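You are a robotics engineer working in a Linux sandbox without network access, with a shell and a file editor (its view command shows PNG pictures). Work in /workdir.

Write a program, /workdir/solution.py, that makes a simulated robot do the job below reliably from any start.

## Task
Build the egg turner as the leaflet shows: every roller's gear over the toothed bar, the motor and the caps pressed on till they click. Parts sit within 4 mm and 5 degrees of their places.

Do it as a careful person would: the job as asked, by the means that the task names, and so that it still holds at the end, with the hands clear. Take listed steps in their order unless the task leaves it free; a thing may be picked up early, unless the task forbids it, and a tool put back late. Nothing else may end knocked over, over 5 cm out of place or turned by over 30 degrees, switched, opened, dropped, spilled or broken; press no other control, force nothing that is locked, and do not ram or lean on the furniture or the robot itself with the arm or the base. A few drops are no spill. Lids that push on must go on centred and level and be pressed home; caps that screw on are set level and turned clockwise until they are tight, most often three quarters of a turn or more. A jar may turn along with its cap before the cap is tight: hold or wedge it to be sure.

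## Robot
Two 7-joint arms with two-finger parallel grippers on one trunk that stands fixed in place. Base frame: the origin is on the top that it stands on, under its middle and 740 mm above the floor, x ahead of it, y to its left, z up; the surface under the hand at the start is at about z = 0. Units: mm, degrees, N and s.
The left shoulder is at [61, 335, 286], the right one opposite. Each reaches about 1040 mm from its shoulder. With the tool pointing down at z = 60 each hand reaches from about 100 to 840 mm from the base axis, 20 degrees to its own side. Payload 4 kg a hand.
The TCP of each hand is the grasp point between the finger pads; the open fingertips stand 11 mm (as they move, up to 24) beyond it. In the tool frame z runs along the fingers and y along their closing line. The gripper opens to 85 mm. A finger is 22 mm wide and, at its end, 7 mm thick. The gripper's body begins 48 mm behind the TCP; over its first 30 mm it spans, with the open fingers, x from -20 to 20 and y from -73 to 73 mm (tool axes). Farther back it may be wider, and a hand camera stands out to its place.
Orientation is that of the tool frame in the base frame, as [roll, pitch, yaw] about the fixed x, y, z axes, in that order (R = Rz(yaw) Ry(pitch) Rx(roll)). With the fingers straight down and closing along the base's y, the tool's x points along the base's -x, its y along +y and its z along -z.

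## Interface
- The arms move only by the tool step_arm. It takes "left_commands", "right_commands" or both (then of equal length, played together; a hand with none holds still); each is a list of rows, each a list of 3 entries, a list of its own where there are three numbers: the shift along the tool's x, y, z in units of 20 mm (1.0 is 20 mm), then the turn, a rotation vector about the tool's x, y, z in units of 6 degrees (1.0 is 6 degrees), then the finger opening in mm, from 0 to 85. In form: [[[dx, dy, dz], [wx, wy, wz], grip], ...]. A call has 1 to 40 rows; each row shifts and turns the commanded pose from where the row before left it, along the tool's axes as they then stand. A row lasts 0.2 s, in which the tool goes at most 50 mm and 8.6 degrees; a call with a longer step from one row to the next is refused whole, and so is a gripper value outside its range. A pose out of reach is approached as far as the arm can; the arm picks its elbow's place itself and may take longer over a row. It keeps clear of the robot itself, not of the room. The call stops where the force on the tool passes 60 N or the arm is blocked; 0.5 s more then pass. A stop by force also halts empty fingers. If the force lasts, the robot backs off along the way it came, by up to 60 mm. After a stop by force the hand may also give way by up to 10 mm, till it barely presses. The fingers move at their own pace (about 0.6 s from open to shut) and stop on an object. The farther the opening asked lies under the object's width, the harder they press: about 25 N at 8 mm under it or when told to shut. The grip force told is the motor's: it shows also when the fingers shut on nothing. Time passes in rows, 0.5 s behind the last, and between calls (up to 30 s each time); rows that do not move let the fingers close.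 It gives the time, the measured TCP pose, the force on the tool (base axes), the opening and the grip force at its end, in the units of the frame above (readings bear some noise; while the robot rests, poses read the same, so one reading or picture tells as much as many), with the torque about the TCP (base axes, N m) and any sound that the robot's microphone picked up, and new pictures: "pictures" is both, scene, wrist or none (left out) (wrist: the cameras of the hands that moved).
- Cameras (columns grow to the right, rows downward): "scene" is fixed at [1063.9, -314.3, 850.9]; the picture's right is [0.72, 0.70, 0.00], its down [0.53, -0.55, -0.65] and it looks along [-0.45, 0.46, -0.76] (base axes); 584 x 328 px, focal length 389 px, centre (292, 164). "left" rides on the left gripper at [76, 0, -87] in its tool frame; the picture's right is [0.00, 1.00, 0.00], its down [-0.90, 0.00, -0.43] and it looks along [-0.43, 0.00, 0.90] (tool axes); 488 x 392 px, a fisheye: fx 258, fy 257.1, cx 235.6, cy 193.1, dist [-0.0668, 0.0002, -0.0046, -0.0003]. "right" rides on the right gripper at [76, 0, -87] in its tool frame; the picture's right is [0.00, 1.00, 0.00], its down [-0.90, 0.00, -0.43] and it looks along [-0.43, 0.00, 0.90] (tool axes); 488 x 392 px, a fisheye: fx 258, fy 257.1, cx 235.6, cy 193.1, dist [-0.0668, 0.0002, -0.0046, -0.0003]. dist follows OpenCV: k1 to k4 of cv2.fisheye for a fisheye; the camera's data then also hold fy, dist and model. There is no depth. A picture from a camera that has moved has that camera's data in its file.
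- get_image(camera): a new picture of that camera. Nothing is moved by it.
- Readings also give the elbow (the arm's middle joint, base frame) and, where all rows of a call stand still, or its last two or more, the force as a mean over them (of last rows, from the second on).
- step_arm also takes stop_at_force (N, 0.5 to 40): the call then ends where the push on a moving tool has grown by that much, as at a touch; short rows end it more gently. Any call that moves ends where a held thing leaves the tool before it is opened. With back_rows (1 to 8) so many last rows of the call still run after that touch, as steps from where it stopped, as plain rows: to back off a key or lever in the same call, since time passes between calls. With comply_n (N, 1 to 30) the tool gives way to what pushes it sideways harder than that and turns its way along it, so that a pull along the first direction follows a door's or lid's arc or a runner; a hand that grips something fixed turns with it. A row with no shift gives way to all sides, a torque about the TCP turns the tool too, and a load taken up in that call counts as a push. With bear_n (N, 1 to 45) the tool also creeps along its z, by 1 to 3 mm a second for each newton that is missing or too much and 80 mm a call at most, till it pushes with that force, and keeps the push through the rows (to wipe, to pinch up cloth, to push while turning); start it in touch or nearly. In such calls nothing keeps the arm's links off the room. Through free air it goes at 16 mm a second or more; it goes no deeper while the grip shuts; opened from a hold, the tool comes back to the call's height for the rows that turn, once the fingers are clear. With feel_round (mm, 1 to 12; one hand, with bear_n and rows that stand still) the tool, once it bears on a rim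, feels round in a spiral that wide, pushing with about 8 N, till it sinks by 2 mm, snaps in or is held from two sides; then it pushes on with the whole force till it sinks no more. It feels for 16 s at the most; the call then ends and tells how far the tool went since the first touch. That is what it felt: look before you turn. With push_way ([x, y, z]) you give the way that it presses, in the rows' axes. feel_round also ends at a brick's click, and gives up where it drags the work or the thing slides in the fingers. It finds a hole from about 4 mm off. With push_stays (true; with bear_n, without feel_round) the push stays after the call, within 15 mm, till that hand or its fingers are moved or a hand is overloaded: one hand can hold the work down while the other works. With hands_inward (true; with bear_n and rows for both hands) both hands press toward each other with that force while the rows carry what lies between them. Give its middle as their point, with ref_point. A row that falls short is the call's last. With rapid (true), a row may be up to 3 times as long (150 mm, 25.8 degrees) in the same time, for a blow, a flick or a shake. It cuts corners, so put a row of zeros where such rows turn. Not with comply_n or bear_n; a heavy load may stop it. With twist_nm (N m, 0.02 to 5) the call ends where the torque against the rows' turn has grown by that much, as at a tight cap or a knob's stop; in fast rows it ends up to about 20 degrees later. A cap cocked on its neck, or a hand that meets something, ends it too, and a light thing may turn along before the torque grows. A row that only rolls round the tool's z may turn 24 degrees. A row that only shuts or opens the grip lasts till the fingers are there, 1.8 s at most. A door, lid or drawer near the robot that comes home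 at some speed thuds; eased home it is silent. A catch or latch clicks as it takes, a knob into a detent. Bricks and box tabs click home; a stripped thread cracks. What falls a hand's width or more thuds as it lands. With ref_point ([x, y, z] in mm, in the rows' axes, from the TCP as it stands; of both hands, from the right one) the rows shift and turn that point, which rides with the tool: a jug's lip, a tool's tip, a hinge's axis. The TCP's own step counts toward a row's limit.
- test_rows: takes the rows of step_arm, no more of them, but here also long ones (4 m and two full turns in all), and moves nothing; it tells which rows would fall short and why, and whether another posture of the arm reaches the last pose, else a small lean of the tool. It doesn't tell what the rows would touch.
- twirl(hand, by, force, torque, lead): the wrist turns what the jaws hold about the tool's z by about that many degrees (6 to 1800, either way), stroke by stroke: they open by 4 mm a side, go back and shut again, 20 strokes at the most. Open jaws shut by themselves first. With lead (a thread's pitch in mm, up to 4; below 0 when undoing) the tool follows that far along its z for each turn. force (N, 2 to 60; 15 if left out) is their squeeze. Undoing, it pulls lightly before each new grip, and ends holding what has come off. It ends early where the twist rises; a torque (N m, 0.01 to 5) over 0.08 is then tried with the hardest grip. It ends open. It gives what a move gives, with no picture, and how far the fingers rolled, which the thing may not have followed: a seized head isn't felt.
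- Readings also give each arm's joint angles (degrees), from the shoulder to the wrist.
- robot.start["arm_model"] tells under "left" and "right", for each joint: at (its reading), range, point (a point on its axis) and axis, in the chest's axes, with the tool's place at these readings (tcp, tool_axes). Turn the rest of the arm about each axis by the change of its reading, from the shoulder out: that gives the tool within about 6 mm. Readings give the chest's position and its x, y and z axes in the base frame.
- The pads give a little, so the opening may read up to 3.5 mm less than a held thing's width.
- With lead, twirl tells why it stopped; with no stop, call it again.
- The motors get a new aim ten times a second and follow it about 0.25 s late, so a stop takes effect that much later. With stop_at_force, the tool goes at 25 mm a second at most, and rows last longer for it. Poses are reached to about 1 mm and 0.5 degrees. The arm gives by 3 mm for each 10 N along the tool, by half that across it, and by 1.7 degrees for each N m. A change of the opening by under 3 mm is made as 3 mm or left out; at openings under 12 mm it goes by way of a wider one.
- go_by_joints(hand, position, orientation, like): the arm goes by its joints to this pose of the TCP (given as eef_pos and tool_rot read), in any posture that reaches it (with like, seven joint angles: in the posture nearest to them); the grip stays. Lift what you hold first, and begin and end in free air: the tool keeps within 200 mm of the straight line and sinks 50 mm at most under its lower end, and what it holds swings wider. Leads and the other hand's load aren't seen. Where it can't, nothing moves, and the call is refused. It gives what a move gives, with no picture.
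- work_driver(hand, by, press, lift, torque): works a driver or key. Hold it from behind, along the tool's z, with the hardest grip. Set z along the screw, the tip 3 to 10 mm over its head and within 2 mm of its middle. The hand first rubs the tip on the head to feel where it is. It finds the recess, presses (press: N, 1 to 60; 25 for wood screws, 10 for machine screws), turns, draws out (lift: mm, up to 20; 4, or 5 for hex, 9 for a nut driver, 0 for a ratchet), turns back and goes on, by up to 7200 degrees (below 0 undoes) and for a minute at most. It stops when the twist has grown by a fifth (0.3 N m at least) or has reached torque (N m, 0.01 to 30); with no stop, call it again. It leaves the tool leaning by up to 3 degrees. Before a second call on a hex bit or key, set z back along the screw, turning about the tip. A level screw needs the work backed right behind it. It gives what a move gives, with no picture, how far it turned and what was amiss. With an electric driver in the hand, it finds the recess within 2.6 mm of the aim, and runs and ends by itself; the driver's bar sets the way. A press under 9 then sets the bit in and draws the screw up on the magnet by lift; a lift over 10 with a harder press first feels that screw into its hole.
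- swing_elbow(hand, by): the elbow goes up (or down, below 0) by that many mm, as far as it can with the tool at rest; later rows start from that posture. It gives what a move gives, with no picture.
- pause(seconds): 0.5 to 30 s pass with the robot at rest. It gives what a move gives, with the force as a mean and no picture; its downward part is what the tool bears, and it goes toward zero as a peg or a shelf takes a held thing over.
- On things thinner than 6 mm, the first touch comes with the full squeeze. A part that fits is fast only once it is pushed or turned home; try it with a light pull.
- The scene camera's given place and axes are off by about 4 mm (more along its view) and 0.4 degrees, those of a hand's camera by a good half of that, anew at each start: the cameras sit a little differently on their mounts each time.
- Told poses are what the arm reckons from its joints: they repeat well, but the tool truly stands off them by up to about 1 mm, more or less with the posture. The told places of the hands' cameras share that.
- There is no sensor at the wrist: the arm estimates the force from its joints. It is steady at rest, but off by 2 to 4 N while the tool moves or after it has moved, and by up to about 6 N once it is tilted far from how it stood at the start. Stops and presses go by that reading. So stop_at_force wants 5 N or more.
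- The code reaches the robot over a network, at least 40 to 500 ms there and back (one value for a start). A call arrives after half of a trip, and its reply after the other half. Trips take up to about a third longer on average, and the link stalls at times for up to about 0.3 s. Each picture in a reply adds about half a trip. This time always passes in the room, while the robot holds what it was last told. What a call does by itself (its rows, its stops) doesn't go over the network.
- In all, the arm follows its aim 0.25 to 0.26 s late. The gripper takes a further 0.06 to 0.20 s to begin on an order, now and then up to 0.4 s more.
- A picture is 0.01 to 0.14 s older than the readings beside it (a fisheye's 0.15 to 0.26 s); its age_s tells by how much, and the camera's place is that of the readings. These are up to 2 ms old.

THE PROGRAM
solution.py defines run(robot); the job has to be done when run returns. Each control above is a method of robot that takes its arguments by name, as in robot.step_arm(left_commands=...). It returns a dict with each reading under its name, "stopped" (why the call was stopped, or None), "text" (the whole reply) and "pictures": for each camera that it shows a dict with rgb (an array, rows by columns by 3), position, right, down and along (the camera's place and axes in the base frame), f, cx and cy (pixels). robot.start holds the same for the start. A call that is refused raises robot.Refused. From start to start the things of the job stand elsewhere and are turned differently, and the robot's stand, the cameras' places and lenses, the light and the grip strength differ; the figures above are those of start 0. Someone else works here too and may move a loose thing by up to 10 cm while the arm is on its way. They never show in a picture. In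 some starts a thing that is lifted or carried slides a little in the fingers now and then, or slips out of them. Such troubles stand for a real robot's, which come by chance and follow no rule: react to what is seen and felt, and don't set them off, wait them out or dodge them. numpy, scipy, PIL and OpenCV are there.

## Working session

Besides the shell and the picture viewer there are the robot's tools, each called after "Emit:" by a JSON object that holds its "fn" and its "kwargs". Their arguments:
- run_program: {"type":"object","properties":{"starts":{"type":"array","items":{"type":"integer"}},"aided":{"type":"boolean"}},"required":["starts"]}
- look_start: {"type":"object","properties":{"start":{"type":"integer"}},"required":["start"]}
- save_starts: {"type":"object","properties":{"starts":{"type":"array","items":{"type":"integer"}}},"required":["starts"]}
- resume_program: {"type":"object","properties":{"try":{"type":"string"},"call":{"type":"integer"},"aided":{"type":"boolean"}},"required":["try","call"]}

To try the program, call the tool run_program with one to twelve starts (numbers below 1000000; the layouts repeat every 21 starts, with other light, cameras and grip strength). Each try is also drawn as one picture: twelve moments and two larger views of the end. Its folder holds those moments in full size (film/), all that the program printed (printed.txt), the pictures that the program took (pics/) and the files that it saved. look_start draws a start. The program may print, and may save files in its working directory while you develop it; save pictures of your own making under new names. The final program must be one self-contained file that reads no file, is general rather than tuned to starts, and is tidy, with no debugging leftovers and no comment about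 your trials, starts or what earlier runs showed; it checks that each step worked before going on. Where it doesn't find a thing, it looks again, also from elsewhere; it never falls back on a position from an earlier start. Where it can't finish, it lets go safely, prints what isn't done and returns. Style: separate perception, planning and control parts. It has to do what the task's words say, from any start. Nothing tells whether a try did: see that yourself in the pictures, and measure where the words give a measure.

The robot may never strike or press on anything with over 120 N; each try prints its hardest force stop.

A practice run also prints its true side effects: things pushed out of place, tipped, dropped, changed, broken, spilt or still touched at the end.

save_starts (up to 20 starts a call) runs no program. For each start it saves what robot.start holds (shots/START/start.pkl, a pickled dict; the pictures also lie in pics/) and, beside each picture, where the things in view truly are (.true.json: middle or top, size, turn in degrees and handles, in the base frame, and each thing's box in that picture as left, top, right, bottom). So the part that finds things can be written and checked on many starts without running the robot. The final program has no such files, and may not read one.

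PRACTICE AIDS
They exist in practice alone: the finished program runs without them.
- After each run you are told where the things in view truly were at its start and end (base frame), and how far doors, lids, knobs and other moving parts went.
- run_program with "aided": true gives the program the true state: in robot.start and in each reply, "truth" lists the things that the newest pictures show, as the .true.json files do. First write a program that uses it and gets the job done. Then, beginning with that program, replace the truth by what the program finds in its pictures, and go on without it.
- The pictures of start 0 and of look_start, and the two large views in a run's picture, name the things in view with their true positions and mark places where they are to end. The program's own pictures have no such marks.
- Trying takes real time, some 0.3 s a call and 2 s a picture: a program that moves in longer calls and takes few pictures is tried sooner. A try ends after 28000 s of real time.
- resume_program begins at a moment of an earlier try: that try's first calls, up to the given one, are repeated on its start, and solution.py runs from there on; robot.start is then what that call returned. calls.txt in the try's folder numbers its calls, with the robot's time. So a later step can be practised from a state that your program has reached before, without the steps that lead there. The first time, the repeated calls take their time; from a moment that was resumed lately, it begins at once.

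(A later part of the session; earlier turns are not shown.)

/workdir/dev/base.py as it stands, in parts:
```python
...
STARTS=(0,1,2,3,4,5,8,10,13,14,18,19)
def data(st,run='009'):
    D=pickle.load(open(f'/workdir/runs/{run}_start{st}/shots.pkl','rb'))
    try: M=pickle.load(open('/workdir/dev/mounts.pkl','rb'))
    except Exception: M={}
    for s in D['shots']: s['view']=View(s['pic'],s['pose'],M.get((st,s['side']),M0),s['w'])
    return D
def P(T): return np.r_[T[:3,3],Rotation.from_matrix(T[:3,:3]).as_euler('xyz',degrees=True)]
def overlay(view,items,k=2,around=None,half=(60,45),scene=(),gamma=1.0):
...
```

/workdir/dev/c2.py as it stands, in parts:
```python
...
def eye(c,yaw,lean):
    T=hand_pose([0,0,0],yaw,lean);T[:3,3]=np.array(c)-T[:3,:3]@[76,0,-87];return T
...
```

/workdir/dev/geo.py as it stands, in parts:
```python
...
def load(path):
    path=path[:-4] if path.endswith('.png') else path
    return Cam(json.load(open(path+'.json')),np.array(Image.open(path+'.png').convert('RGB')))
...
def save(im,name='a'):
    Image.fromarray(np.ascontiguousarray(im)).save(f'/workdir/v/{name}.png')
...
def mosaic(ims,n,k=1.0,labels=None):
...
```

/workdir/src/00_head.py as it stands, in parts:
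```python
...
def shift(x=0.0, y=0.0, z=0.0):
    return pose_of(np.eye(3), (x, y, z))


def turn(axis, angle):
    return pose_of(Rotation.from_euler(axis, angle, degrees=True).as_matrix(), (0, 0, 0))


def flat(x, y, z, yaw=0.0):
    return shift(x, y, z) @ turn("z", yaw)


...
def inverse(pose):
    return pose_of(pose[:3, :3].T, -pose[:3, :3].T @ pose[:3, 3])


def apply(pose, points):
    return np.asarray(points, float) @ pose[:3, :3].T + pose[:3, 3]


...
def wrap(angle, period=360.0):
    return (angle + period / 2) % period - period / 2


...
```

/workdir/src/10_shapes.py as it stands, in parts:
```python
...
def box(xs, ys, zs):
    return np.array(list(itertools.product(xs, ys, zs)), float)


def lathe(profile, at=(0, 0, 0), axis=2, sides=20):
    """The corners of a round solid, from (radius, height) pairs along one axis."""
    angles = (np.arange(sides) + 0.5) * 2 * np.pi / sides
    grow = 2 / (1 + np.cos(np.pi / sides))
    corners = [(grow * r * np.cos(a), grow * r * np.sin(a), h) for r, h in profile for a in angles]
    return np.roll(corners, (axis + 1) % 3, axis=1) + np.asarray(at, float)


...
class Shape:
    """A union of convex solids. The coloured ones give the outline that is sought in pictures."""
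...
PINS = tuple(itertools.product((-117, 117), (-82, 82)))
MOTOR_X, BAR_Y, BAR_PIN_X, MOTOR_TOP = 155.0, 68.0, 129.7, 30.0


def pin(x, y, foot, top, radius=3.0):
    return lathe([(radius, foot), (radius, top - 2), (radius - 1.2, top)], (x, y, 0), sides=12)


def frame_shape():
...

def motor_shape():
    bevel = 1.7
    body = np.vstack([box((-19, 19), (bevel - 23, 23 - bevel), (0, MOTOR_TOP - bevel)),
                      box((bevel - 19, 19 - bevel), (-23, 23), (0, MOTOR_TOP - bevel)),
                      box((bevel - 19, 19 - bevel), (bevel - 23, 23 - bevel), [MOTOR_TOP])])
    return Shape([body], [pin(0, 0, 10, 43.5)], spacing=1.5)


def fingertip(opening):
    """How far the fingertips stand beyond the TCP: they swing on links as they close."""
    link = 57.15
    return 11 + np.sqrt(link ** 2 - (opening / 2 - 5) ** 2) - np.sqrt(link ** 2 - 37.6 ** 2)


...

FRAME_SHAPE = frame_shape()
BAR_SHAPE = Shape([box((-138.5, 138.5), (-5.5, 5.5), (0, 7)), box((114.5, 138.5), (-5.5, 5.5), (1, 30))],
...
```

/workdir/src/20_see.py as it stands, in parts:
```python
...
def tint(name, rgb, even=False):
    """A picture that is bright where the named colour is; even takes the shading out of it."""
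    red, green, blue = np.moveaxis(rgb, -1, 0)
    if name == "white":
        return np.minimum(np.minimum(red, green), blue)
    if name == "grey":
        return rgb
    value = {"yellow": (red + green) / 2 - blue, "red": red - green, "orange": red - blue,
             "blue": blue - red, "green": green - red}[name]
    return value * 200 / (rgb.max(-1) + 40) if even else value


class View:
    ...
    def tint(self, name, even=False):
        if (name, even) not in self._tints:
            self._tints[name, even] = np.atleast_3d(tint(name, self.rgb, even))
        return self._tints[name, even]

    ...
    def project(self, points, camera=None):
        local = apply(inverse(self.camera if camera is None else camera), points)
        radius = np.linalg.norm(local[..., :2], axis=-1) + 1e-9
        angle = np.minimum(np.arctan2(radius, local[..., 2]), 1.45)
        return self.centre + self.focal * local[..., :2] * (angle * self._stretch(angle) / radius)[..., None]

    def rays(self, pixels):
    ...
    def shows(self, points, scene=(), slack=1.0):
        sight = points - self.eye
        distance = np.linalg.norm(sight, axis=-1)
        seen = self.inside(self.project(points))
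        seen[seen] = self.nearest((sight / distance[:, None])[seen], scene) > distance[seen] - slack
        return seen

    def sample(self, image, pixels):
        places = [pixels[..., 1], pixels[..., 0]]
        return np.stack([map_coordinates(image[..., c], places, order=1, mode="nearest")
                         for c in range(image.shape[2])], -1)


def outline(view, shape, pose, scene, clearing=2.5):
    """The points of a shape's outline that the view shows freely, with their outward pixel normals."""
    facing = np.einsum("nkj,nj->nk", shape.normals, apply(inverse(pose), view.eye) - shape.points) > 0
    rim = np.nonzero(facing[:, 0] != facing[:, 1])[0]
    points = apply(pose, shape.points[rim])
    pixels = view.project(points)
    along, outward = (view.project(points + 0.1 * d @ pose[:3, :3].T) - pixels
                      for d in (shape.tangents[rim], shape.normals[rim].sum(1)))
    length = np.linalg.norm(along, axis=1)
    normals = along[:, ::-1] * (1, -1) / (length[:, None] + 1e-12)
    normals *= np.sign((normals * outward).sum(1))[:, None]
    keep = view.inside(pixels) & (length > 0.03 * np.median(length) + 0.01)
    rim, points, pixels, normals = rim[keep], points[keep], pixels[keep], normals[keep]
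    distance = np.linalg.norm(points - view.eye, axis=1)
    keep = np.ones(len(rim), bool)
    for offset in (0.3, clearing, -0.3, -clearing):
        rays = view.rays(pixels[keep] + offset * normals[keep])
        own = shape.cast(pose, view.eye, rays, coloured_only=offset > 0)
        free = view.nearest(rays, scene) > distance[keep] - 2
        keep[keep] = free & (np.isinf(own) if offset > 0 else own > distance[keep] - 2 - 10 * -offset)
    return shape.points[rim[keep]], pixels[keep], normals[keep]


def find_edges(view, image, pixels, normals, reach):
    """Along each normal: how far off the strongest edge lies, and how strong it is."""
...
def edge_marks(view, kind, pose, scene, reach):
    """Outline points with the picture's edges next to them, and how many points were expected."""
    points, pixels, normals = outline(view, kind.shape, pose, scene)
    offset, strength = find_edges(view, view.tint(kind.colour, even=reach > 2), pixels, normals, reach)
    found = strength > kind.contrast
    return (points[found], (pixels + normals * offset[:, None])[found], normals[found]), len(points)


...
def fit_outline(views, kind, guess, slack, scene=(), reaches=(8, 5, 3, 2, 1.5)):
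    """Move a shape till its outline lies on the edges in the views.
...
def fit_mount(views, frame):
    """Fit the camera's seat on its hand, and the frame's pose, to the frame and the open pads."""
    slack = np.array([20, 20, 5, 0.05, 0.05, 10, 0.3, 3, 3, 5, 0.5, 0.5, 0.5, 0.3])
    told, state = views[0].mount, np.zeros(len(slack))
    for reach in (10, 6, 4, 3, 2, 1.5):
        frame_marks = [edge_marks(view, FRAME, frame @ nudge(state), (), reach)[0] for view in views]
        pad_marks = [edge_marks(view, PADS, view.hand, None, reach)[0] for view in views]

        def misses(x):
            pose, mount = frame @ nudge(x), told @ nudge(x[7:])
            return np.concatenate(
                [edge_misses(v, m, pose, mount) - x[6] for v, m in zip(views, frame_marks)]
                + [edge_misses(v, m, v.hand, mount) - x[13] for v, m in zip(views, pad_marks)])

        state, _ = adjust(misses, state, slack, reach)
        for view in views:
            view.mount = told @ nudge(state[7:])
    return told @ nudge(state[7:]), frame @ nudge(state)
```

View /workdir/v/a.png

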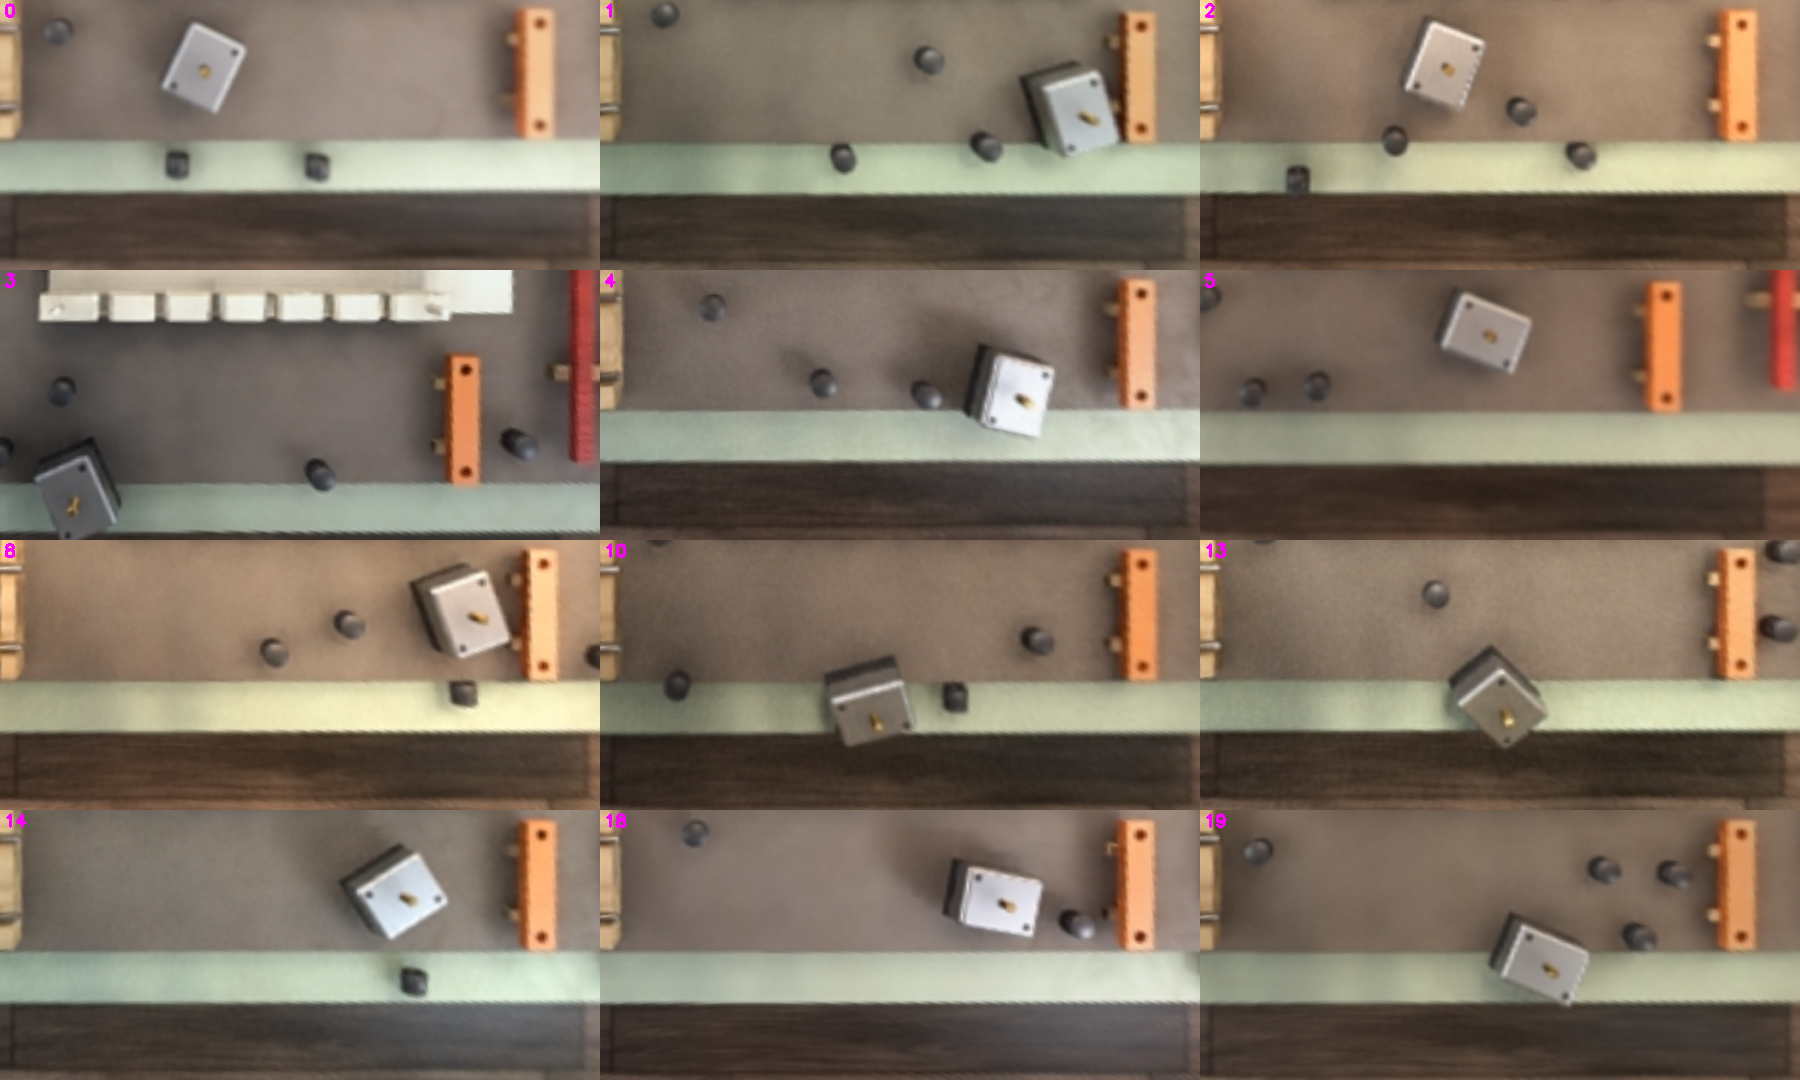

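```bash
cd /workdir; python - <<'E'
s=open('/workdir/src/10_shapes.py').read()
i=s.index('FRAME_SHAPE = frame_shape()')
s=s[:i]
j=s.index('def motor_shape');k=s.index('def fingertip')
s=s[:j]+'''def board_shape():
    """The board that carries the kit, with its wooden rests; its top is at z = 0."""
    rests = [box((-157, 157), (y - 5, y + 5), (-1, 18)) for y in (-394, -234)]
    for side in (-1, 1):
        rests += [box((76 * side, 84 * side), (177, 330), (-1, 10)),
                  box((76 * side, 84 * side), (336, 416), (-1, 12)),
                  box((110 + 18 * side, 110 + 26 * side), (106, 136), (-1, 8))]
    return Shape([box((-162, 162), (-431, 431), (-BOARD_THICKNESS, 0))], rests, spacing=8)


def motor_layers():
    """The motor's body, its brass shaft and the two dark screws in its top."""
    bevel = 1.7
    body = np.vstack([box((-19, 19), (bevel - 23, 23 - bevel), (0, MOTOR_TOP - bevel)),
                      box((bevel - 19, 19 - bevel), (-23, 23), (0, MOTOR_TOP - bevel)),
                      box((bevel - 19, 19 - bevel), (bevel - 23, 23 - bevel), [MOTOR_TOP])])
    shaft = pin(0, 0, MOTOR_TOP, 43.5)
    screws = [lathe([(2.2, 0), (2.2, 0.2)], at, sides=12) for at in SCREWS]
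    return ((Shape([body], [shaft], spacing=2.5), "any"), (Shape([shaft], spacing=1), "yellow"),
            (Shape(screws, [shaft]), "dark"))


'''+s[k:]
s=s.replace('MOTOR_X, BAR_Y, BAR_PIN_X, MOTOR_TOP = 155.0, 68.0, 129.7, 30.0\n','MOTOR_X, BAR_Y, BAR_PIN_X, MOTOR_TOP = 155.0, 68.0, 129.7, 30.0\nSCREWS = ((13.5, 17.5, MOTOR_TOP), (-13.5, -17.5, MOTOR_TOP))\nBOARD_THICKNESS = 9.2\n')
s+='''@dataclasses.dataclass(frozen=True, eq=False)
class Kind:
    """What is known of one sort of thing."""
    name: str
    layers: tuple               # (shape, colour) pairs; the first shape is the whole thing
    height: float = 0.0         # of its origin over the board, where the kit offers it
    hues: tuple = None
    contrast: float = 15.0      # the least step in its colour that counts as an edge
    reversible: bool = False    # whether half a turn about the upright leaves it the same

    @property
    def shape(self):
        return self.layers[0][0]

    @property
    def colour(self):
        return self.layers[0][1]


BOARD = Kind("board", ((board_shape(), "dark"),), reversible=True)
FRAME = Kind("frame", ((frame_shape(), "white"),))
BAR = Kind("toothed bar",
           ((Shape([box((-138.5, 138.5), (-5.5, 5.5), (0, 7)), box((114.5, 138.5), (-5.5, 5.5), (1, 30))],
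                   [pin(BAR_PIN_X, 0, 10, 43)]), "red"),), height=10, hues=(-20, 14))
ROLLER = Kind("roller",
              ((Shape([lathe([(11, -72.5), (11, 62)], axis=0)],
                      [lathe([(12.3, 62), (12.3, 72.5)], axis=0),
                       lathe([(2.25, -88), (2.25, 88)], axis=0, sides=8)]), "yellow"),), height=17, hues=(38, 68))
KEEPER = Kind("keeper strip", ((Shape([box((-130, 130), (-8, 8), (-4, 4))], spacing=2), "blue"),),
              height=14, hues=(195, 245), contrast=10, reversible=True)
DRIVE_ARM = Kind("drive arm", ((Shape([box((-43, 43), (-9, 9), (-4, 4))], spacing=1.5), "orange"),),
                 height=12.5, hues=(13, 36), reversible=True)
DIVIDER = Kind("lane divider",
               ((Shape([box((-130, 130), (-2, 2), (-6.5, 14.5)), box((-120.5, 120.5), (-2, 2), (-14.5, 0))],
                       spacing=2), "green"),), height=14.5, hues=(105, 175), contrast=8, reversible=True)
CAP = Kind("cap", ((Shape([lathe([(8.0, -7.5), (8.5, 4), (8.5, 6.3), (7.3, 7.5)], sides=32)], spacing=1.5),
                    "dark"),), height=7.5, contrast=5, reversible=True)
MOTOR = Kind("motor", motor_layers(), contrast=10, reversible=True)
OPEN_PADS = Kind("finger pads",
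                 ((Shape([box((-11.1, 8.4), (42.8 * side, 51.1 * side), (-25, 11)) for side in (-1, 1)],
                         [box(xs, (inner * side, 70 * side), zs) for side in (-1, 1)
                          for xs, inner, zs in (((-14, 14), 42, (-50, -16)), ((-8, 12), 46, (-30, 4)))],
                         spacing=1), "any"),), contrast=40)


'''
open('/workdir/src/10_shapes.py','w').write(s)
s=open('/workdir/src/20_see.py').read()
s=s.replace('''    if name == "grey":
        return rgb
''','''    if name == "dark":
        return -(red + green + blue) / 3
    if name == "any":
        return rgb
''')
s=s.replace('''    points, pixels, normals = outline(view, kind.shape, pose, scene)
    offset, strength = find_edges(view, view.tint(kind.colour, even=reach > 2), pixels, normals, reach)
    found = strength > kind.contrast
    return (points[found], (pixels + normals * offset[:, None])[found], normals[found]), len(points)
''','''    marks, expected = [], 0
    for shape, colour in kind.layers:
        points, pixels, normals = outline(view, shape, pose, scene)
        offset, strength = find_edges(view, view.tint(colour, even=reach > 2), pixels, normals, reach)
        found = strength > kind.contrast
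        marks.append((points[found], (pixels + normals * offset[:, None])[found], normals[found]))
        expected += len(points)
    return tuple(np.concatenate(column) for column in zip(*marks)), expected
''').replace('edge_marks(view, PADS','edge_marks(view, OPEN_PADS')
s=s.replace('''    keep = view.inside(pixels) & (length > 0.03 * np.median(length) + 0.01)
''','''    keep = view.inside(pixels) & (length > 0.015)
''')
open('/workdir/src/20_see.py','w').write(s)
E
cat > src/25_find.py <<'E'
# ======================================================================================
# Perception: finding things
# ======================================================================================

WORK_AREA = ((385, 880), (-420, 700))


class TopMap:
    """The views' pixels laid on a level plane: rows run along x and columns along y."""

    def __init__(self, views, z, cell, area=WORK_AREA, hidden=()):
        self.cell, self.z, self.origin = cell, z, np.array([area[0][0], area[1][0]], float)
        x, y = np.meshgrid(*(np.arange(low, high, cell) for low, high in area), indexing="ij")
        points = np.stack([x, y, np.full(x.shape, z)], -1).reshape(-1, 3)
        rgb, best = np.zeros((len(points), 3), np.float32), np.zeros(len(points))
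        self.eyes = np.zeros((len(points), 3))
        for view in views:
            sight = points - view.eye
            sharpness = -sight[:, 2] / (sight * sight).sum(1)
            take = np.nonzero(sharpness > best)[0]
            take = take[view.shows(points[take], hidden, slack=-1000)]
            rgb[take] = view.sample(view.rgb, view.project(points[take]))
            best[take], self.eyes[take] = sharpness[take], view.eye
        self.rgb, self.seen = rgb.reshape(*x.shape, 3), (best > 0).reshape(x.shape)
        self.eyes = self.eyes.reshape(*x.shape, 3)

    def place(self, row, column):
        return np.r_[self.origin + self.cell * np.array([row, column]), self.z]

    def blurred(self, image, radius):
        return cv2.GaussianBlur(image.astype(np.float32), (0, 0), radius / self.cell)

    def moved(self, image, offset):
        """The image as read at an offset (mm) from each cell."""
        move = np.float32([[1, 0, -offset[1] / self.cell], [0, 1, -offset[0] / self.cell]])
        return cv2.warpAffine(image, move, image.shape[::-1], borderMode=cv2.BORDER_REPLICATE)

    def spots(self, image, radius, ring, rank=0):
        """How much a round spot is brighter than its ring, leaving out the rank brightest parts of that."""
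        soft = self.blurred(image, radius / 2)
        around = [self.moved(soft, ring * heading(angle)) for angle in range(0, 360, 30)]
        return soft - np.sort(around, axis=0)[-1 - rank]

    def peaks(self, score, spacing, count):
        """The best places of a score that lie apart, with their cells."""
        score, found = np.where(self.seen, score, -np.inf), []
        rows, columns = np.indices(score.shape)
        while len(found) < count and score.max() > 0:
            cell = np.unravel_index(score.argmax(), score.shape)
            found.append((self.place(*cell), cell))
            score[np.hypot(rows - cell[0], columns - cell[1]) < spacing / self.cell] = -np.inf
        return found


def heading(angle):
    return np.array([np.cos(np.radians(angle)), np.sin(np.radians(angle))])


def hue_within(rgb, hues):
    hue = cv2.cvtColor(np.atleast_3d(rgb).astype(np.float32), cv2.COLOR_RGB2HSV)[..., 0]
    return np.abs(wrap(hue - np.mean(hues))) < (hues[1] - hues[0]) / 2


def rectangle_scores(top, image, length, width, yaws):
    """For each cell: how well a rectangle there stands out from a band around it, and at which yaw."""
    rows, columns = image.shape
    span = int(np.hypot(rows, columns)) + 2
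    layers = np.dstack([image * top.seen, top.seen]).astype(np.float32)
    best, best_yaw = np.zeros(image.shape, np.float32), np.zeros(image.shape)
    band = np.clip(width, 6, 12)

    def total(turned, grow):
        size = [2 * int(round(max(0, side / 2 + grow) / top.cell)) + 1 for side in (width, length)]
        return cv2.boxFilter(turned, -1, size, normalize=False, borderType=cv2.BORDER_CONSTANT), np.prod(size)

    for yaw in yaws:
        matrix = cv2.getRotationMatrix2D((columns / 2, rows / 2), -yaw, 1)
        matrix[:, 2] += (span - columns) / 2, (span - rows) / 2
        turned = cv2.warpAffine(layers, matrix, (span, span))
        inside, cells = total(turned, 0)
        outside = total(turned, band + 2)[0] - total(turned, 2)[0]
        if width > 4 * band:
            core, core_cells = total(turned, -band)
            inside, cells = inside - core, cells - core_cells
        score = inside[..., 0] / (inside[..., 1] + 1) - outside[..., 0] / (outside[..., 1] + 1)
        score *= np.sqrt(np.clip(inside[..., 1] / cells, 0, 1))
        score = cv2.warpAffine(score, matrix, (columns, rows), flags=cv2.WARP_INVERSE_MAP | cv2.INTER_LINEAR)
        best_yaw[score > best], best = yaw, np.maximum(best, score)
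    return best, best_yaw


def oblong_guesses(views, kind, board_z, count, area, same):
    """Poses where an oblong thing may lie, from its colour alone."""
    body = np.vstack(kind.shape.solids[:kind.shape.coloured])
    low, high = body.min(0), body.max(0)
    length, width = (high - low)[:2]
    middle = np.r_[(low + high)[:2] / 2, min(high[2] / 2, 10)]
    top = TopMap(views, board_z + kind.height + middle[2], 4 if width > 50 else 2.5, area, same)
    image = tint(kind.colour, top.rgb, even=True)
    if kind.hues:
        image = np.maximum(image, 0) * hue_within(top.rgb, kind.hues)
    yaws = np.arange(-20, 21, 1.0) if kind is BOARD else np.arange(-90, 90, 2.0 if length > 200 else 3.0)
    score, yaw = rectangle_scores(top, image, length, max(width, 7), yaws)
    guesses = []
    for _ in range(count):
        for place, cell in top.peaks(score, 1, 1):
            centre = flat(*place, yaw[cell])
            guesses.append([centre @ turn("z", flip) @ shift(*-middle)
                            for flip in ((0,) if kind.reversible else (0, 180))])
            cells = np.stack(np.indices(score.shape), -1) * top.cell + top.origin
            local = (cells - place[:2]) @ centre[:2, :2]
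            score[(np.abs(local) < (0.8 * length, width / 2 + 12)).all(-1)] = 0
    return guesses


def motor_guesses(views, board_z, count, area):
    """Poses where a brass spot stands between two dark screws."""
    top = TopMap(views, board_z + MOTOR_TOP, 1.0, area)
    brass = top.spots(tint("yellow", top.rgb), 3.5, 13)
    brass = cv2.dilate(np.maximum(brass, 0), cv2.getStructuringElement(cv2.MORPH_ELLIPSE, (17, 17)))
    light = top.rgb.mean(-1) + 30
    screw = cv2.dilate(np.maximum(top.spots(-np.log(light), 2, 4.5, rank=4), 0), np.ones((3, 3)))
    yaws = np.arange(-90, 90, 3)
    offsets = [apply(turn("z", yaw), SCREWS[0])[:2] for yaw in yaws]
    pairs = np.array([top.blurred(np.minimum(top.moved(screw, o), top.moved(screw, -o)), 1) for o in offsets])
    return [[flat(*place, yaws[pairs[:, cell[0], cell[1]].argmax()]) @ shift(z=-MOTOR_TOP)]
            for place, cell in top.peaks(brass * pairs.max(0), 20, count)]


def cap_guesses(views, board_z, count, area, scene):
    """Places of dark round spots that belong to no known thing."""
    top = TopMap(views, board_z + 5, 1.5, area, scene)
    light = np.log(top.rgb.mean(-1) + 30)
    light[~top.seen] = (top.blurred(light * top.seen, 8) / (top.blurred(top.seen, 8) + 1e-6))[~top.seen]
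    score = top.spots(-light, 8, 17, rank=2) * (top.blurred(top.seen, 3) > 0.75)
    return [(place, float(score[cell])) for place, cell in top.peaks(score, 15, count)]


E
cat > dev/t.py <<'E'
from base import *
ims=[]
for st in STARTS[:12]:
    D=data(st);V=[s['view'] for s in D['shots'] if s['tag']=='over'];out=[];scene=[];t0=time.time()
    for kind,n in ((BOARD,1),(FRAME,1),(BAR,1),(ROLLER,6),(KEEPER,2),(DIVIDER,2),(DRIVE_ARM,1),(MOTOR,1)):
        G=motor_guesses(V,9.3,2,WORK_AREA) if kind is MOTOR else oblong_guesses(V,kind,9.3,n+1,WORK_AREA,())
        F=[[fit_outline(V,kind,g,[10,10,5]+([10,10] if kind is MOTOR else [.1,.1])+[5],reaches=(4,3,2,1.5) if kind is MOTOR else (8,5,3,2,1.5)) for g in gs] for gs in G]
        out.append(kind.name[:5]+' '+' '.join('/'.join('%.0f'%(100*f.support) for f in fs) for fs in F))
        for fs in F[:n]:
            f=max(fs,key=lambda f:f.support);scene.append((kind.shape,f.pose))
            if st<2 and fs is F[0] or kind is MOTOR: out[-1]+=' '+str(P(f.pose).round(1))
    C=cap_guesses(V,9.3,6,WORK_AREA,[(Shape(BOARD.shape.solids[1:]),scene[0][1])]+scene[1:]);tc=np.array([t['centre'][:2] for t in D['truth'] if t['name']=='push cap'])
    print(st,'|'.join(out),' caps',['%.2f:%.0f'%(s,np.linalg.norm(tc-p[:2],axis=1).min()) for p,s in C],'%.0fs'%(time.time()-t0))
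    if st==0:
        b=scene[0][1];ims=[overlay(v,[(Shape([x]),b) for x in BOARD.shape.solids]+scene[-1:],2)[80:520,200:800] for v in (V[0],V[2],V[3])]
save(mosaic(ims,3))
E
cd dev; python t.py
```

```text
0 board 69 41 [579.5 180.    4.9  -0.   -0.   -0.1]|frame 54/94 14/25 [530.  149.5   9.5  -0.    0.   89.9]|tooth 84/97 17/25 [580.6 380.1  18.9   0.    0.  179.9]|rolle 93/99 91/98 88/99 90/100 93/99 93/99 13/14 [ 658.3 -125.3   24.1    0.     0.    90.1]|keepe 98 99 48 [580.2 430.2  23.1   0.   -0.   -0.1]|lane  84 92 28 [580.8 578.9  23.1  -0.   -0.   -0.2]|drive 94 19 [690.3 299.6  21.2   0.   -0.   -0.1]|motor 77 17 [682.3  74.9   8.7   0.3  -0.4  64.8]  caps ['0.35:6', '0.33:6', '0.25:357', '0.25:420', '0.22:318', '0.22:328'] 12s
1 board 79 40 [580.7 179.7   5.1  -0.1  -0.   -0. ]|frame 52/83 14/32 [530.9 149.7  10.1  -0.1  -0.   89.9]|tooth 85/97 12/12 [581.9 379.7  20.2   0.    0.1 179.8]|rolle 83/95 89/97 78/85 92/98 77/85 87/94 12/17 [ 711.4 -125.3   24.7    0.    -0.    90.1]|keepe 98 100 16 [580.8 429.8  24.9   0.   -0.1  -0.1]|lane  86 87 27 [580.9 578.2  23.2  -0.   -0.   -0.2]|drive 93 9 [690.  299.7  23.5  -0.    0.   -0.4]|motor 76 27 [711.1 252.1   8.8  -0.5  -0.7 -72.1]  caps ['0.32:8', '0.30:84', '0.29:149', '0.28:195', '0.26:227', '0.25:7'] 11s
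2 board 32 12|frame 56/97 34/36|tooth 87/99 28/26|rolle 94/100 93/100 93/100 93/100 95/100 92/100 16/21|keepe 100 100 51|lane  89 96 29|drive 97 18|motor 77 24 [680.8 102.3   8.5   0.7  -1.1  69.9]  caps ['0.42:8', '0.29:320', '0.27:367', '0.24:2', '0.24:284', '0.22:6'] 11s
3 board 88 32|frame 48/95 19/51|tooth 84/98 23/27|rolle 92/100 93/100 95/100 94/100 93/100 94/100 15/11|keepe 98 91 62|lane  83 95 37|drive 97 18|motor 75 25 [788.2  -8.6   8.    1.7  -1.  -65.2]  caps ['0.44:228', '0.31:8', '0.29:112', '0.29:95', '0.26:98', '0.23:233'] 11s
4 board 77 42|frame 57/97 15/28|tooth 86/99 27/31|rolle 93/100 90/99 94/100 93/100 95/100 91/100 17/12|keepe 99 100 46|lane  89 89 18|drive 100 22|motor 78 24 [720.  211.7   8.4   0.9   1.9  77. ]  caps ['0.34:411', '0.34:311', '0.31:5', '0.26:258', '0.26:317', '0.24:374'] 11s
5 board 24 33|frame 54/97 8/15|tooth 85/98 18/25|rolle 94/100 91/100 90/100 93/100 90/100 96/100 12/15|keepe 100 98 19|lane  82 93 29|drive 98 26|motor 72 17 [678.  130.    8.4   2.6   2.9 -20.1]  caps ['0.45:6', '0.36:503', '0.24:239', '0.22:185', '0.21:274', '0.21:92'] 12s
8 board 35 0|frame 49/87 15/29|tooth 86/98 30/35|rolle 92/100 91/100 87/92 74/81 95/100 92/99 14/14|keepe 99 98 49|lane  87 94 28|drive 94 0|motor 25 77 [511.8 501.8  -0.4   6.6 -10.9  34.2]  caps ['0.33:128', '0.32:381', '0.30:3', '0.29:329', '0.28:411', '0.28:291'] 12s
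10 board 30 0|frame 55/86 16/32|tooth 85/99 26/29|rolle 92/98 92/99 94/100 94/99 92/98 86/96 17/11|keepe 98 99 50|lane  86 81 29|drive 96 20|motor 23 42 [511.  502.5  -1.4   7.8 -10.3  34.5]  caps ['0.43:6', '0.31:136', '0.31:86', '0.30:210', '0.30:179', '0.29:58'] 11s
13 board 30 0|frame 57/95 44/35|tooth 85/99 22/27|rolle 92/100 91/100 93/99 93/100 86/91 77/85 14/18|keepe 99 100 45|lane  88 94 30|drive 96 17|motor 24 25 [518.2 519.6   5.9  -5.2 -11.9  36.8]  caps ['0.37:59', '0.34:251', '0.33:219', '0.33:87', '0.32:194', '0.30:181'] 11s
14 board 25 27|frame 56/97 14/16|tooth 85/99 12/13|rolle 90/100 94/100 95/99 93/100 90/100 89/100 13/18|keepe 97 99 51|lane  87 92 25|drive 98 8|motor 81 18 [694.5 201.1   9.1  -2.4   0.4  32.9]  caps ['0.41:8', '0.39:116', '0.35:6', '0.30:206', '0.30:138', '0.29:241'] 11s
18 board 77 43|frame 55/97 13/11|tooth 85/100 24/17|rolle 93/100 95/100 93/100 93/99 93/100 92/99 16/19|keepe 100 100 44|lane  85 86 26|drive 97 24|motor 77 23 [697.7 201.    7.8  -1.2   0.4  -9.9]  caps ['0.50:6', '0.31:209', '0.30:119', '0.27:247', '0.24:144', '0.22:87'] 13s
19 board 75 40|frame 57/96 12/14|tooth 85/99 19/23|rolle 92/100 80/84 93/99 85/90 83/98 88/98 17/13|keepe 100 100 44|lane  86 94 31|drive 99 19|motor 79 21 [737.7 165.4   9.5  -0.6   0.5 -21.6]  caps ['0.30:234', '0.28:272', '0.24:186', '0.23:205', '0.19:6', '0.18:216'] 13s
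```

View /workdir/v/a.png

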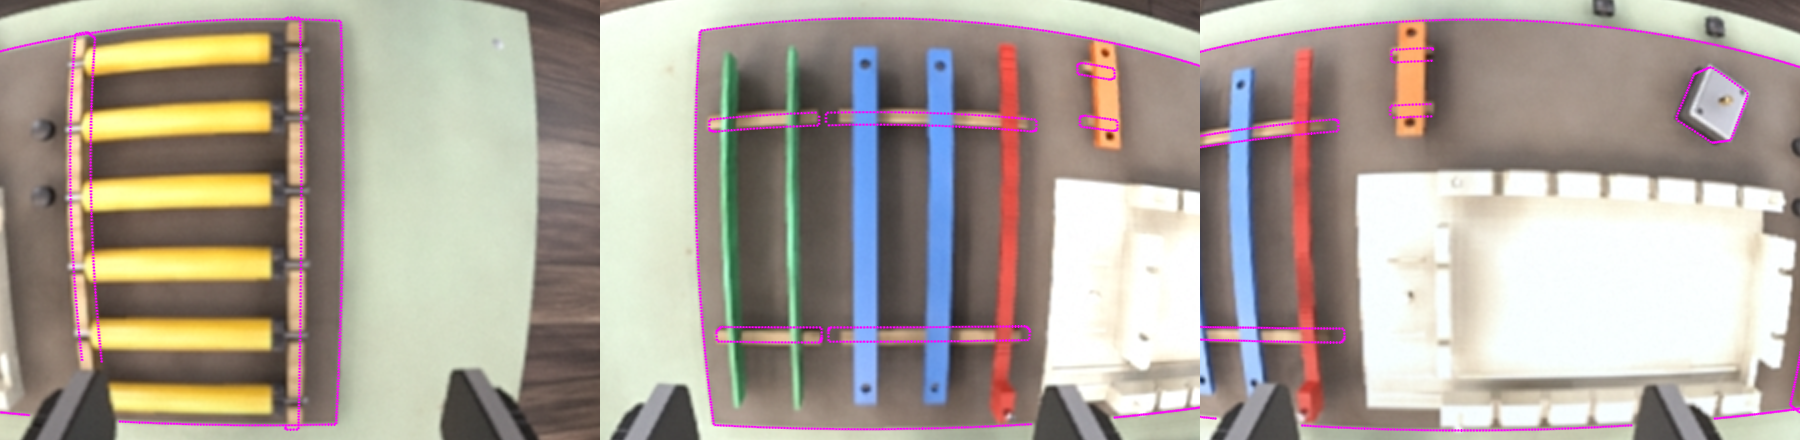

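```bash
cd /workdir; python - <<'E'
s=open('/workdir/src/25_find.py').read()
s=s.replace("score *= np.sqrt(np.clip(inside[..., 1] / cells, 0, 1))","score *= np.clip(inside[..., 1] / cells, 0, 1) ** (3 if width > 4 * band else 0.5)")
s=s.replace('''def motor_guesses(views, board_z, count, area):
    """Poses where a brass spot stands between two dark screws."""
    top = TopMap(views, board_z + MOTOR_TOP, 1.0, area)
    brass = top.spots(tint("yellow", top.rgb), 3.5, 13)
''','''def motor_guesses(views, board_z, count, area, scene):
    """Poses where a brass spot stands between two dark screws."""
    top = TopMap(views, board_z + MOTOR_TOP, 1.0, area, scene)
    brass = top.spots(tint("yellow", top.rgb), 3.5, 13) * (top.blurred(top.seen, 5) > 0.9)
''').replace("top.peaks(brass * pairs.max(0), 20, count)","top.peaks(brass * (pairs.max(0) + 0.1), 25, count)")
open('/workdir/src/25_find.py','w').write(s)
E
cat > dev/t.py <<'E'
from base import *
import base
from scipy.optimize import least_squares
ims=[];SC={}
for st in STARTS[:12]:
    D=data(st);V=[s['view'] for s in D['shots'] if s['tag']=='over'];out=[];scene=[];t0=time.time()
    for kind,n in ((BOARD,1),(FRAME,1),(BAR,1),(ROLLER,6),(KEEPER,2),(DIVIDER,2),(DRIVE_ARM,1)):
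        G=oblong_guesses(V,kind,9.3,n,WORK_AREA,())
        if kind is ROLLER: G=[[g for g in gs if g[1,0]<0] for gs in G]
        F=[[fit_outline(V,kind,g,[10,10,.01 if kind is BOARD else 5,.1,.1,5],scene[1:]) for g in gs] for gs in G]
        for fs in F[:n]:
            f=max(fs,key=lambda f:f.support);scene.append((kind.shape,f.pose))
        if kind is BOARD:
            out.append('%.2f'%f.support);e=[]
            for v in V:
                m,_=edge_marks(v,BOARD,f.pose,(),3);r=v.rays(m[1]);p=apply(inverse(f.pose),v.eye+r*((9.3-v.eye[2])/r[:,2])[:,None]);e.append(np.c_[m[0][:,:2],p[:,:2]])
            e=np.vstack(e);out.append(str(np.array([np.median(e[e[:,k]==s*h,2+k]) for k,h in((0,162),(1,431)) for s in(-1,1)])))
    SC[st]=[(k,p) for k,(s,p) in enumerate(scene)]
    sc=[(Shape(BOARD.shape.solids[1:]),scene[0][1])]+scene[1:]
    G=motor_guesses(V,9.3,2,WORK_AREA,sc);F=[fit_outline(V,MOTOR,g[0],[10,10,5,10,10,5],sc,reaches=(4,3,2,1.5)) for g in G]
    print(st,out,[(round(f.support,2),P(f.pose).round(0).tolist()) for f in F])
    sc.append((MOTOR.shape,F[0].pose))
    if st in (1,4,13):
        top=TopMap(V,14,1.5,WORK_AREA,sc);im=top.rgb.astype(np.uint8)
        for i,(p,s) in enumerate(cap_guesses(V,9.3,10,WORK_AREA,sc)):
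            c=((p[:2]-top.origin)/1.5).astype(int);cv2.circle(im,(int(c[1]),int(c[0])),10,(255,0,255));cv2.putText(im,'%.2f'%s,(c[1]+10,c[0]),0,.4,(255,0,255))
        ims.append(im)
pickle.dump(SC,open('scenes.pkl','wb'))
save(mosaic(ims,2,1.2))
E
cd dev; python t.py
```

```text
0 ['0.71', '[-159.64  160.1  -430.02  429.77]'] [(0.77, [682.0, 75.0, 9.0, 0.0, -0.0, 65.0]), (0.17, [446.0, -223.0, 2.0, -13.0, -6.0, 31.0])]
1 ['0.74', '[-159.49  159.78 -429.35  429.05]'] [(0.77, [711.0, 252.0, 9.0, -0.0, -1.0, -72.0]), (0.16, [625.0, -202.0, 5.0, 7.0, 3.0, -56.0])]
2 ['0.80', '[-159.35  160.14 -429.81  429.76]'] [(0.77, [681.0, 102.0, 8.0, 1.0, -1.0, 70.0]), (0.2, [623.0, -203.0, 5.0, -4.0, 2.0, -61.0])]
3 ['0.84', '[-159.64  159.2  -429.58  429.05]'] [(0.75, [788.0, -9.0, 8.0, 2.0, -1.0, -65.0]), (0.25, [406.0, 173.0, 12.0, 21.0, 15.0, 14.0])]
4 ['0.79', '[-159.19  159.89 -429.41  429.22]'] [(0.78, [720.0, 212.0, 8.0, 1.0, 2.0, 77.0]), (0.18, [687.0, 291.0, 11.0, -5.0, -11.0, -51.0])]
5 ['0.78', '[-159.52  160.43 -430.16  429.8 ]'] [(0.72, [678.0, 130.0, 8.0, 3.0, 3.0, -20.0]), (0.18, [686.0, -103.0, 8.0, 5.0, -7.0, -54.0])]
8 ['0.80', '[-159.6   159.98 -428.74  429.83]'] [(0.77, [687.0, 245.0, 10.0, -1.0, -2.0, -69.0]), (0.29, [640.0, -206.0, 9.0, 18.0, 4.0, -72.0])]
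10 ['0.83', '[-159.48  160.08 -429.48  429.92]'] [(0.42, [757.0, 111.0, 13.0, -17.0, 6.0, 30.0]), (0.23, [471.0, -207.0, -1.0, 13.0, -2.0, -42.0])]
13 ['0.79', '[-159.51  160.17 -428.94  428.93]'] [(0.78, [741.0, 139.0, 9.0, -9.0, 11.0, -45.0]), (0.12, [442.0, -219.0, 4.0, -1.0, -12.0, 37.0])]
14 ['0.81', '[-159.28  160.04 -429.47  429.51]'] [(0.81, [694.0, 201.0, 9.0, -2.0, 0.0, 33.0]), (0.19, [683.0, -56.0, 10.0, 3.0, 1.0, -54.0])]
18 ['0.80', '[-159.31  160.27 -430.45  429.83]'] [(0.77, [698.0, 201.0, 8.0, -1.0, 0.0, -10.0]), (0.19, [444.0, -222.0, 3.0, -15.0, -6.0, 35.0])]
19 ['0.76', '[-159.24  159.89 -429.84  428.78]'] [(0.79, [738.0, 165.0, 9.0, -1.0, 1.0, -22.0]), (0.18, [495.0, -41.0, 15.0, -2.0, 19.0, -67.0])]
```

View /workdir/v/a.png

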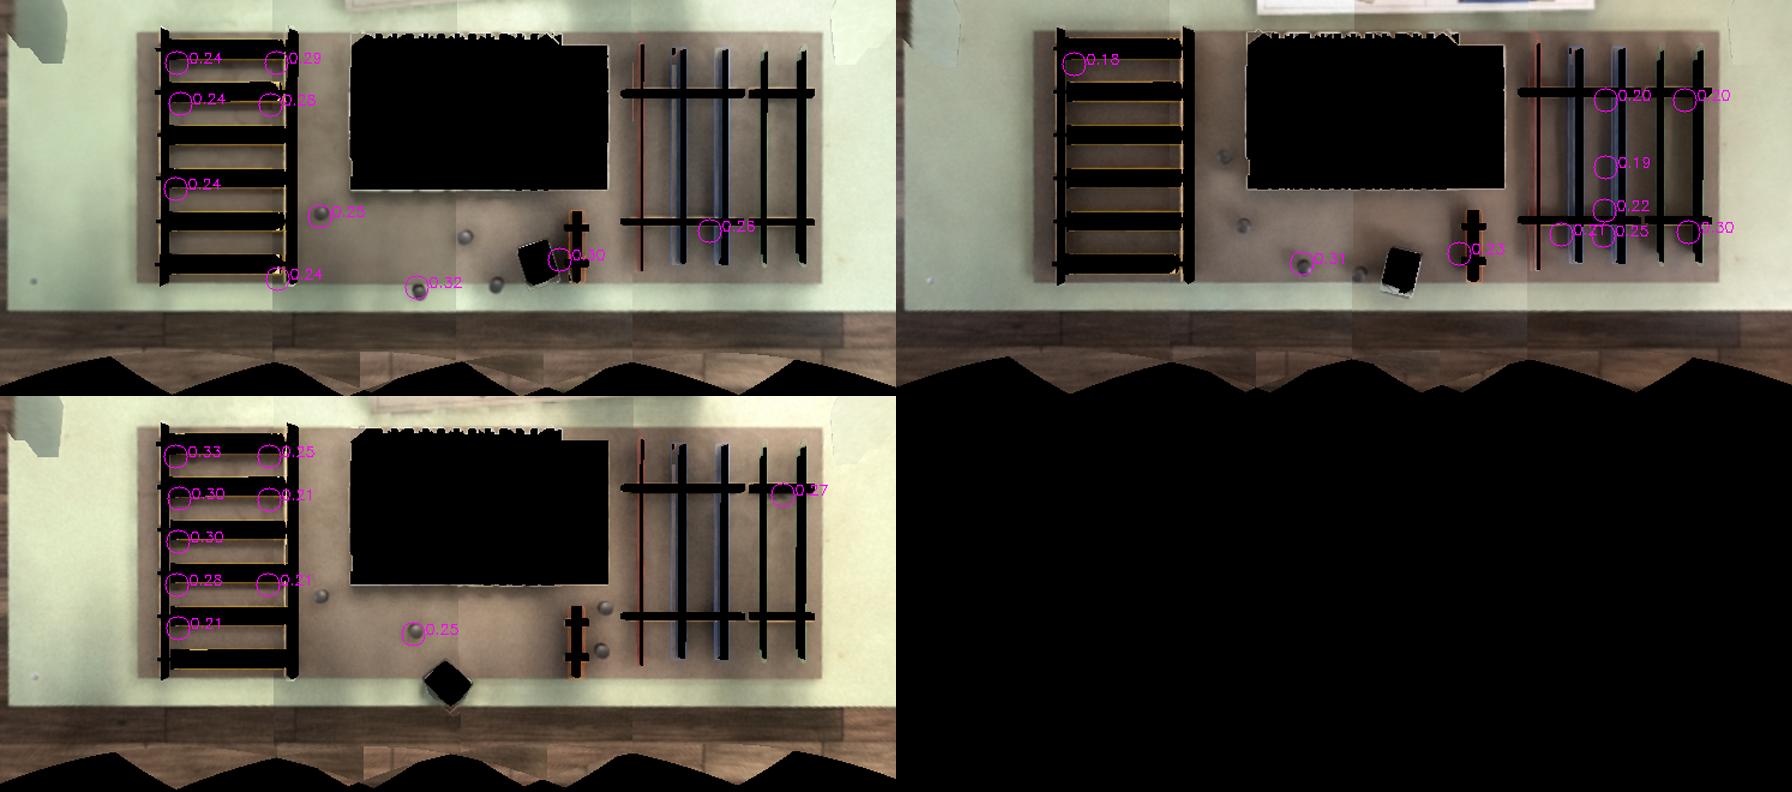

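```bash
cd /workdir; sed -i 's/box((-162, 162), (-431, 431)/box((-160, 160), (-430, 430)/' src/10_shapes.py; python - <<'E'
s=open('/workdir/src/25_find.py').read()
i=s.index('def cap_guesses')
s=s[:i]+'''def cap_guesses(views, board_z, count, area, scene):
    """Places of small dark things, sharply edged all round, that belong to no known thing."""
    found = []
    for view in views:
        near = [(max(low, middle - 220), min(high, middle + 220)) for (low, high), middle in zip(area, view.eye)]
        if min(high - low for low, high in near) < 30:
            continue
        top = TopMap([view], board_z + 7, 1.0, near, scene)
        clear = cv2.erode(top.seen.astype(np.float32), np.ones((7, 7)))
        light = top.blurred(np.log(top.rgb.mean(-1) + 30), 0.8)
        steps = []
        for angle in np.arange(0, 360, 22.5):
            way = heading(angle)
            rise = (top.moved(light, 1.8 * way) - top.moved(light, -1.8 * way)) * clear
            steps.append(np.max([top.moved(rise, radius * way) for radius in (7.5, 9, 10.5, 12)], axis=0))
        score = np.sort(steps, axis=0)[3:8].mean(0) * clear
        found += [(place, float(score[cell])) for place, cell in top.peaks(top.blurred(score, 1), 15, count)]
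    kept = []
    for place, score in sorted(found, key=lambda item: -item[1]):
        if all(np.linalg.norm(place - other) > 15 for other, _ in kept):
            kept.append((place, score))
    return kept[:count]


'''
open('/workdir/src/25_find.py','w').write(s)
E
cat > dev/t.py <<'E'
from base import *
SC=pickle.load(open('scenes.pkl','rb'));K=[BOARD,FRAME,BAR]+[ROLLER]*6+[KEEPER]*2+[DIVIDER]*2+[DRIVE_ARM]
for st in STARTS[:12]:
    D=data(st);V=[s['view'] for s in D['shots'] if s['tag']=='over'];t0=time.time()
    scene=[(K[k].shape,p) for k,p in SC[st]];sc=[(Shape(BOARD.shape.solids[1:]),scene[0][1])]+scene[1:]
    G=motor_guesses(V,9.3,1,WORK_AREA,sc);sc.append((MOTOR.shape,fit_outline(V,MOTOR,G[0][0],[10,10,5,10,10,5],sc,reaches=(4,3,2,1.5)).pose))
    C=cap_guesses(V,9.3,7,WORK_AREA,sc);tc=np.array([t['centre'][:2] for t in D['truth'] if t['name']=='push cap'])
    print(st,['%.2f:%.0f'%(s,np.linalg.norm(tc-p[:2],axis=1).min()) for p,s in C],'%.0fs'%(time.time()-t0))
E
cd dev; python t.py
```

```text
0 ['0.43:3', '0.42:5', '0.21:5', '0.19:6', '0.11:317', '0.10:410', '0.08:61'] 12s
1 ['0.47:4', '0.37:2', '0.27:5', '0.21:3', '0.13:423', '0.11:399', '0.10:140'] 12s
2 ['0.49:4', '0.42:2', '0.34:6', '0.28:3', '0.13:430', '0.11:448', '0.11:496'] 13s
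3 ['0.35:2', '0.29:324', '0.28:4', '0.25:347', '0.24:5', '0.22:335', '0.21:350'] 12s
4 ['0.34:4', '0.27:3', '0.25:3', '0.22:5', '0.14:308', '0.14:256', '0.10:160'] 12s
5 ['0.35:5', '0.21:5', '0.20:4', '0.18:5', '0.12:319', '0.11:597', '0.09:449'] 13s
8 ['0.38:6', '0.26:2', '0.24:2', '0.23:1', '0.16:333', '0.12:579', '0.11:548'] 13s
10 ['0.50:4', '0.37:1', '0.25:4', '0.24:2', '0.12:416', '0.12:53', '0.12:395'] 15s
13 ['0.27:2', '0.24:3', '0.24:2', '0.23:2', '0.12:419', '0.11:304', '0.11:406'] 14s
14 ['0.51:7', '0.43:6', '0.30:4', '0.22:5', '0.18:115', '0.11:420', '0.11:281'] 13s
18 ['0.46:4', '0.45:4', '0.37:5', '0.28:5', '0.16:343', '0.11:416', '0.10:274'] 13s
19 ['0.31:4', '0.27:4', '0.25:5', '0.23:4', '0.10:428', '0.10:251', '0.10:154'] 12s
```

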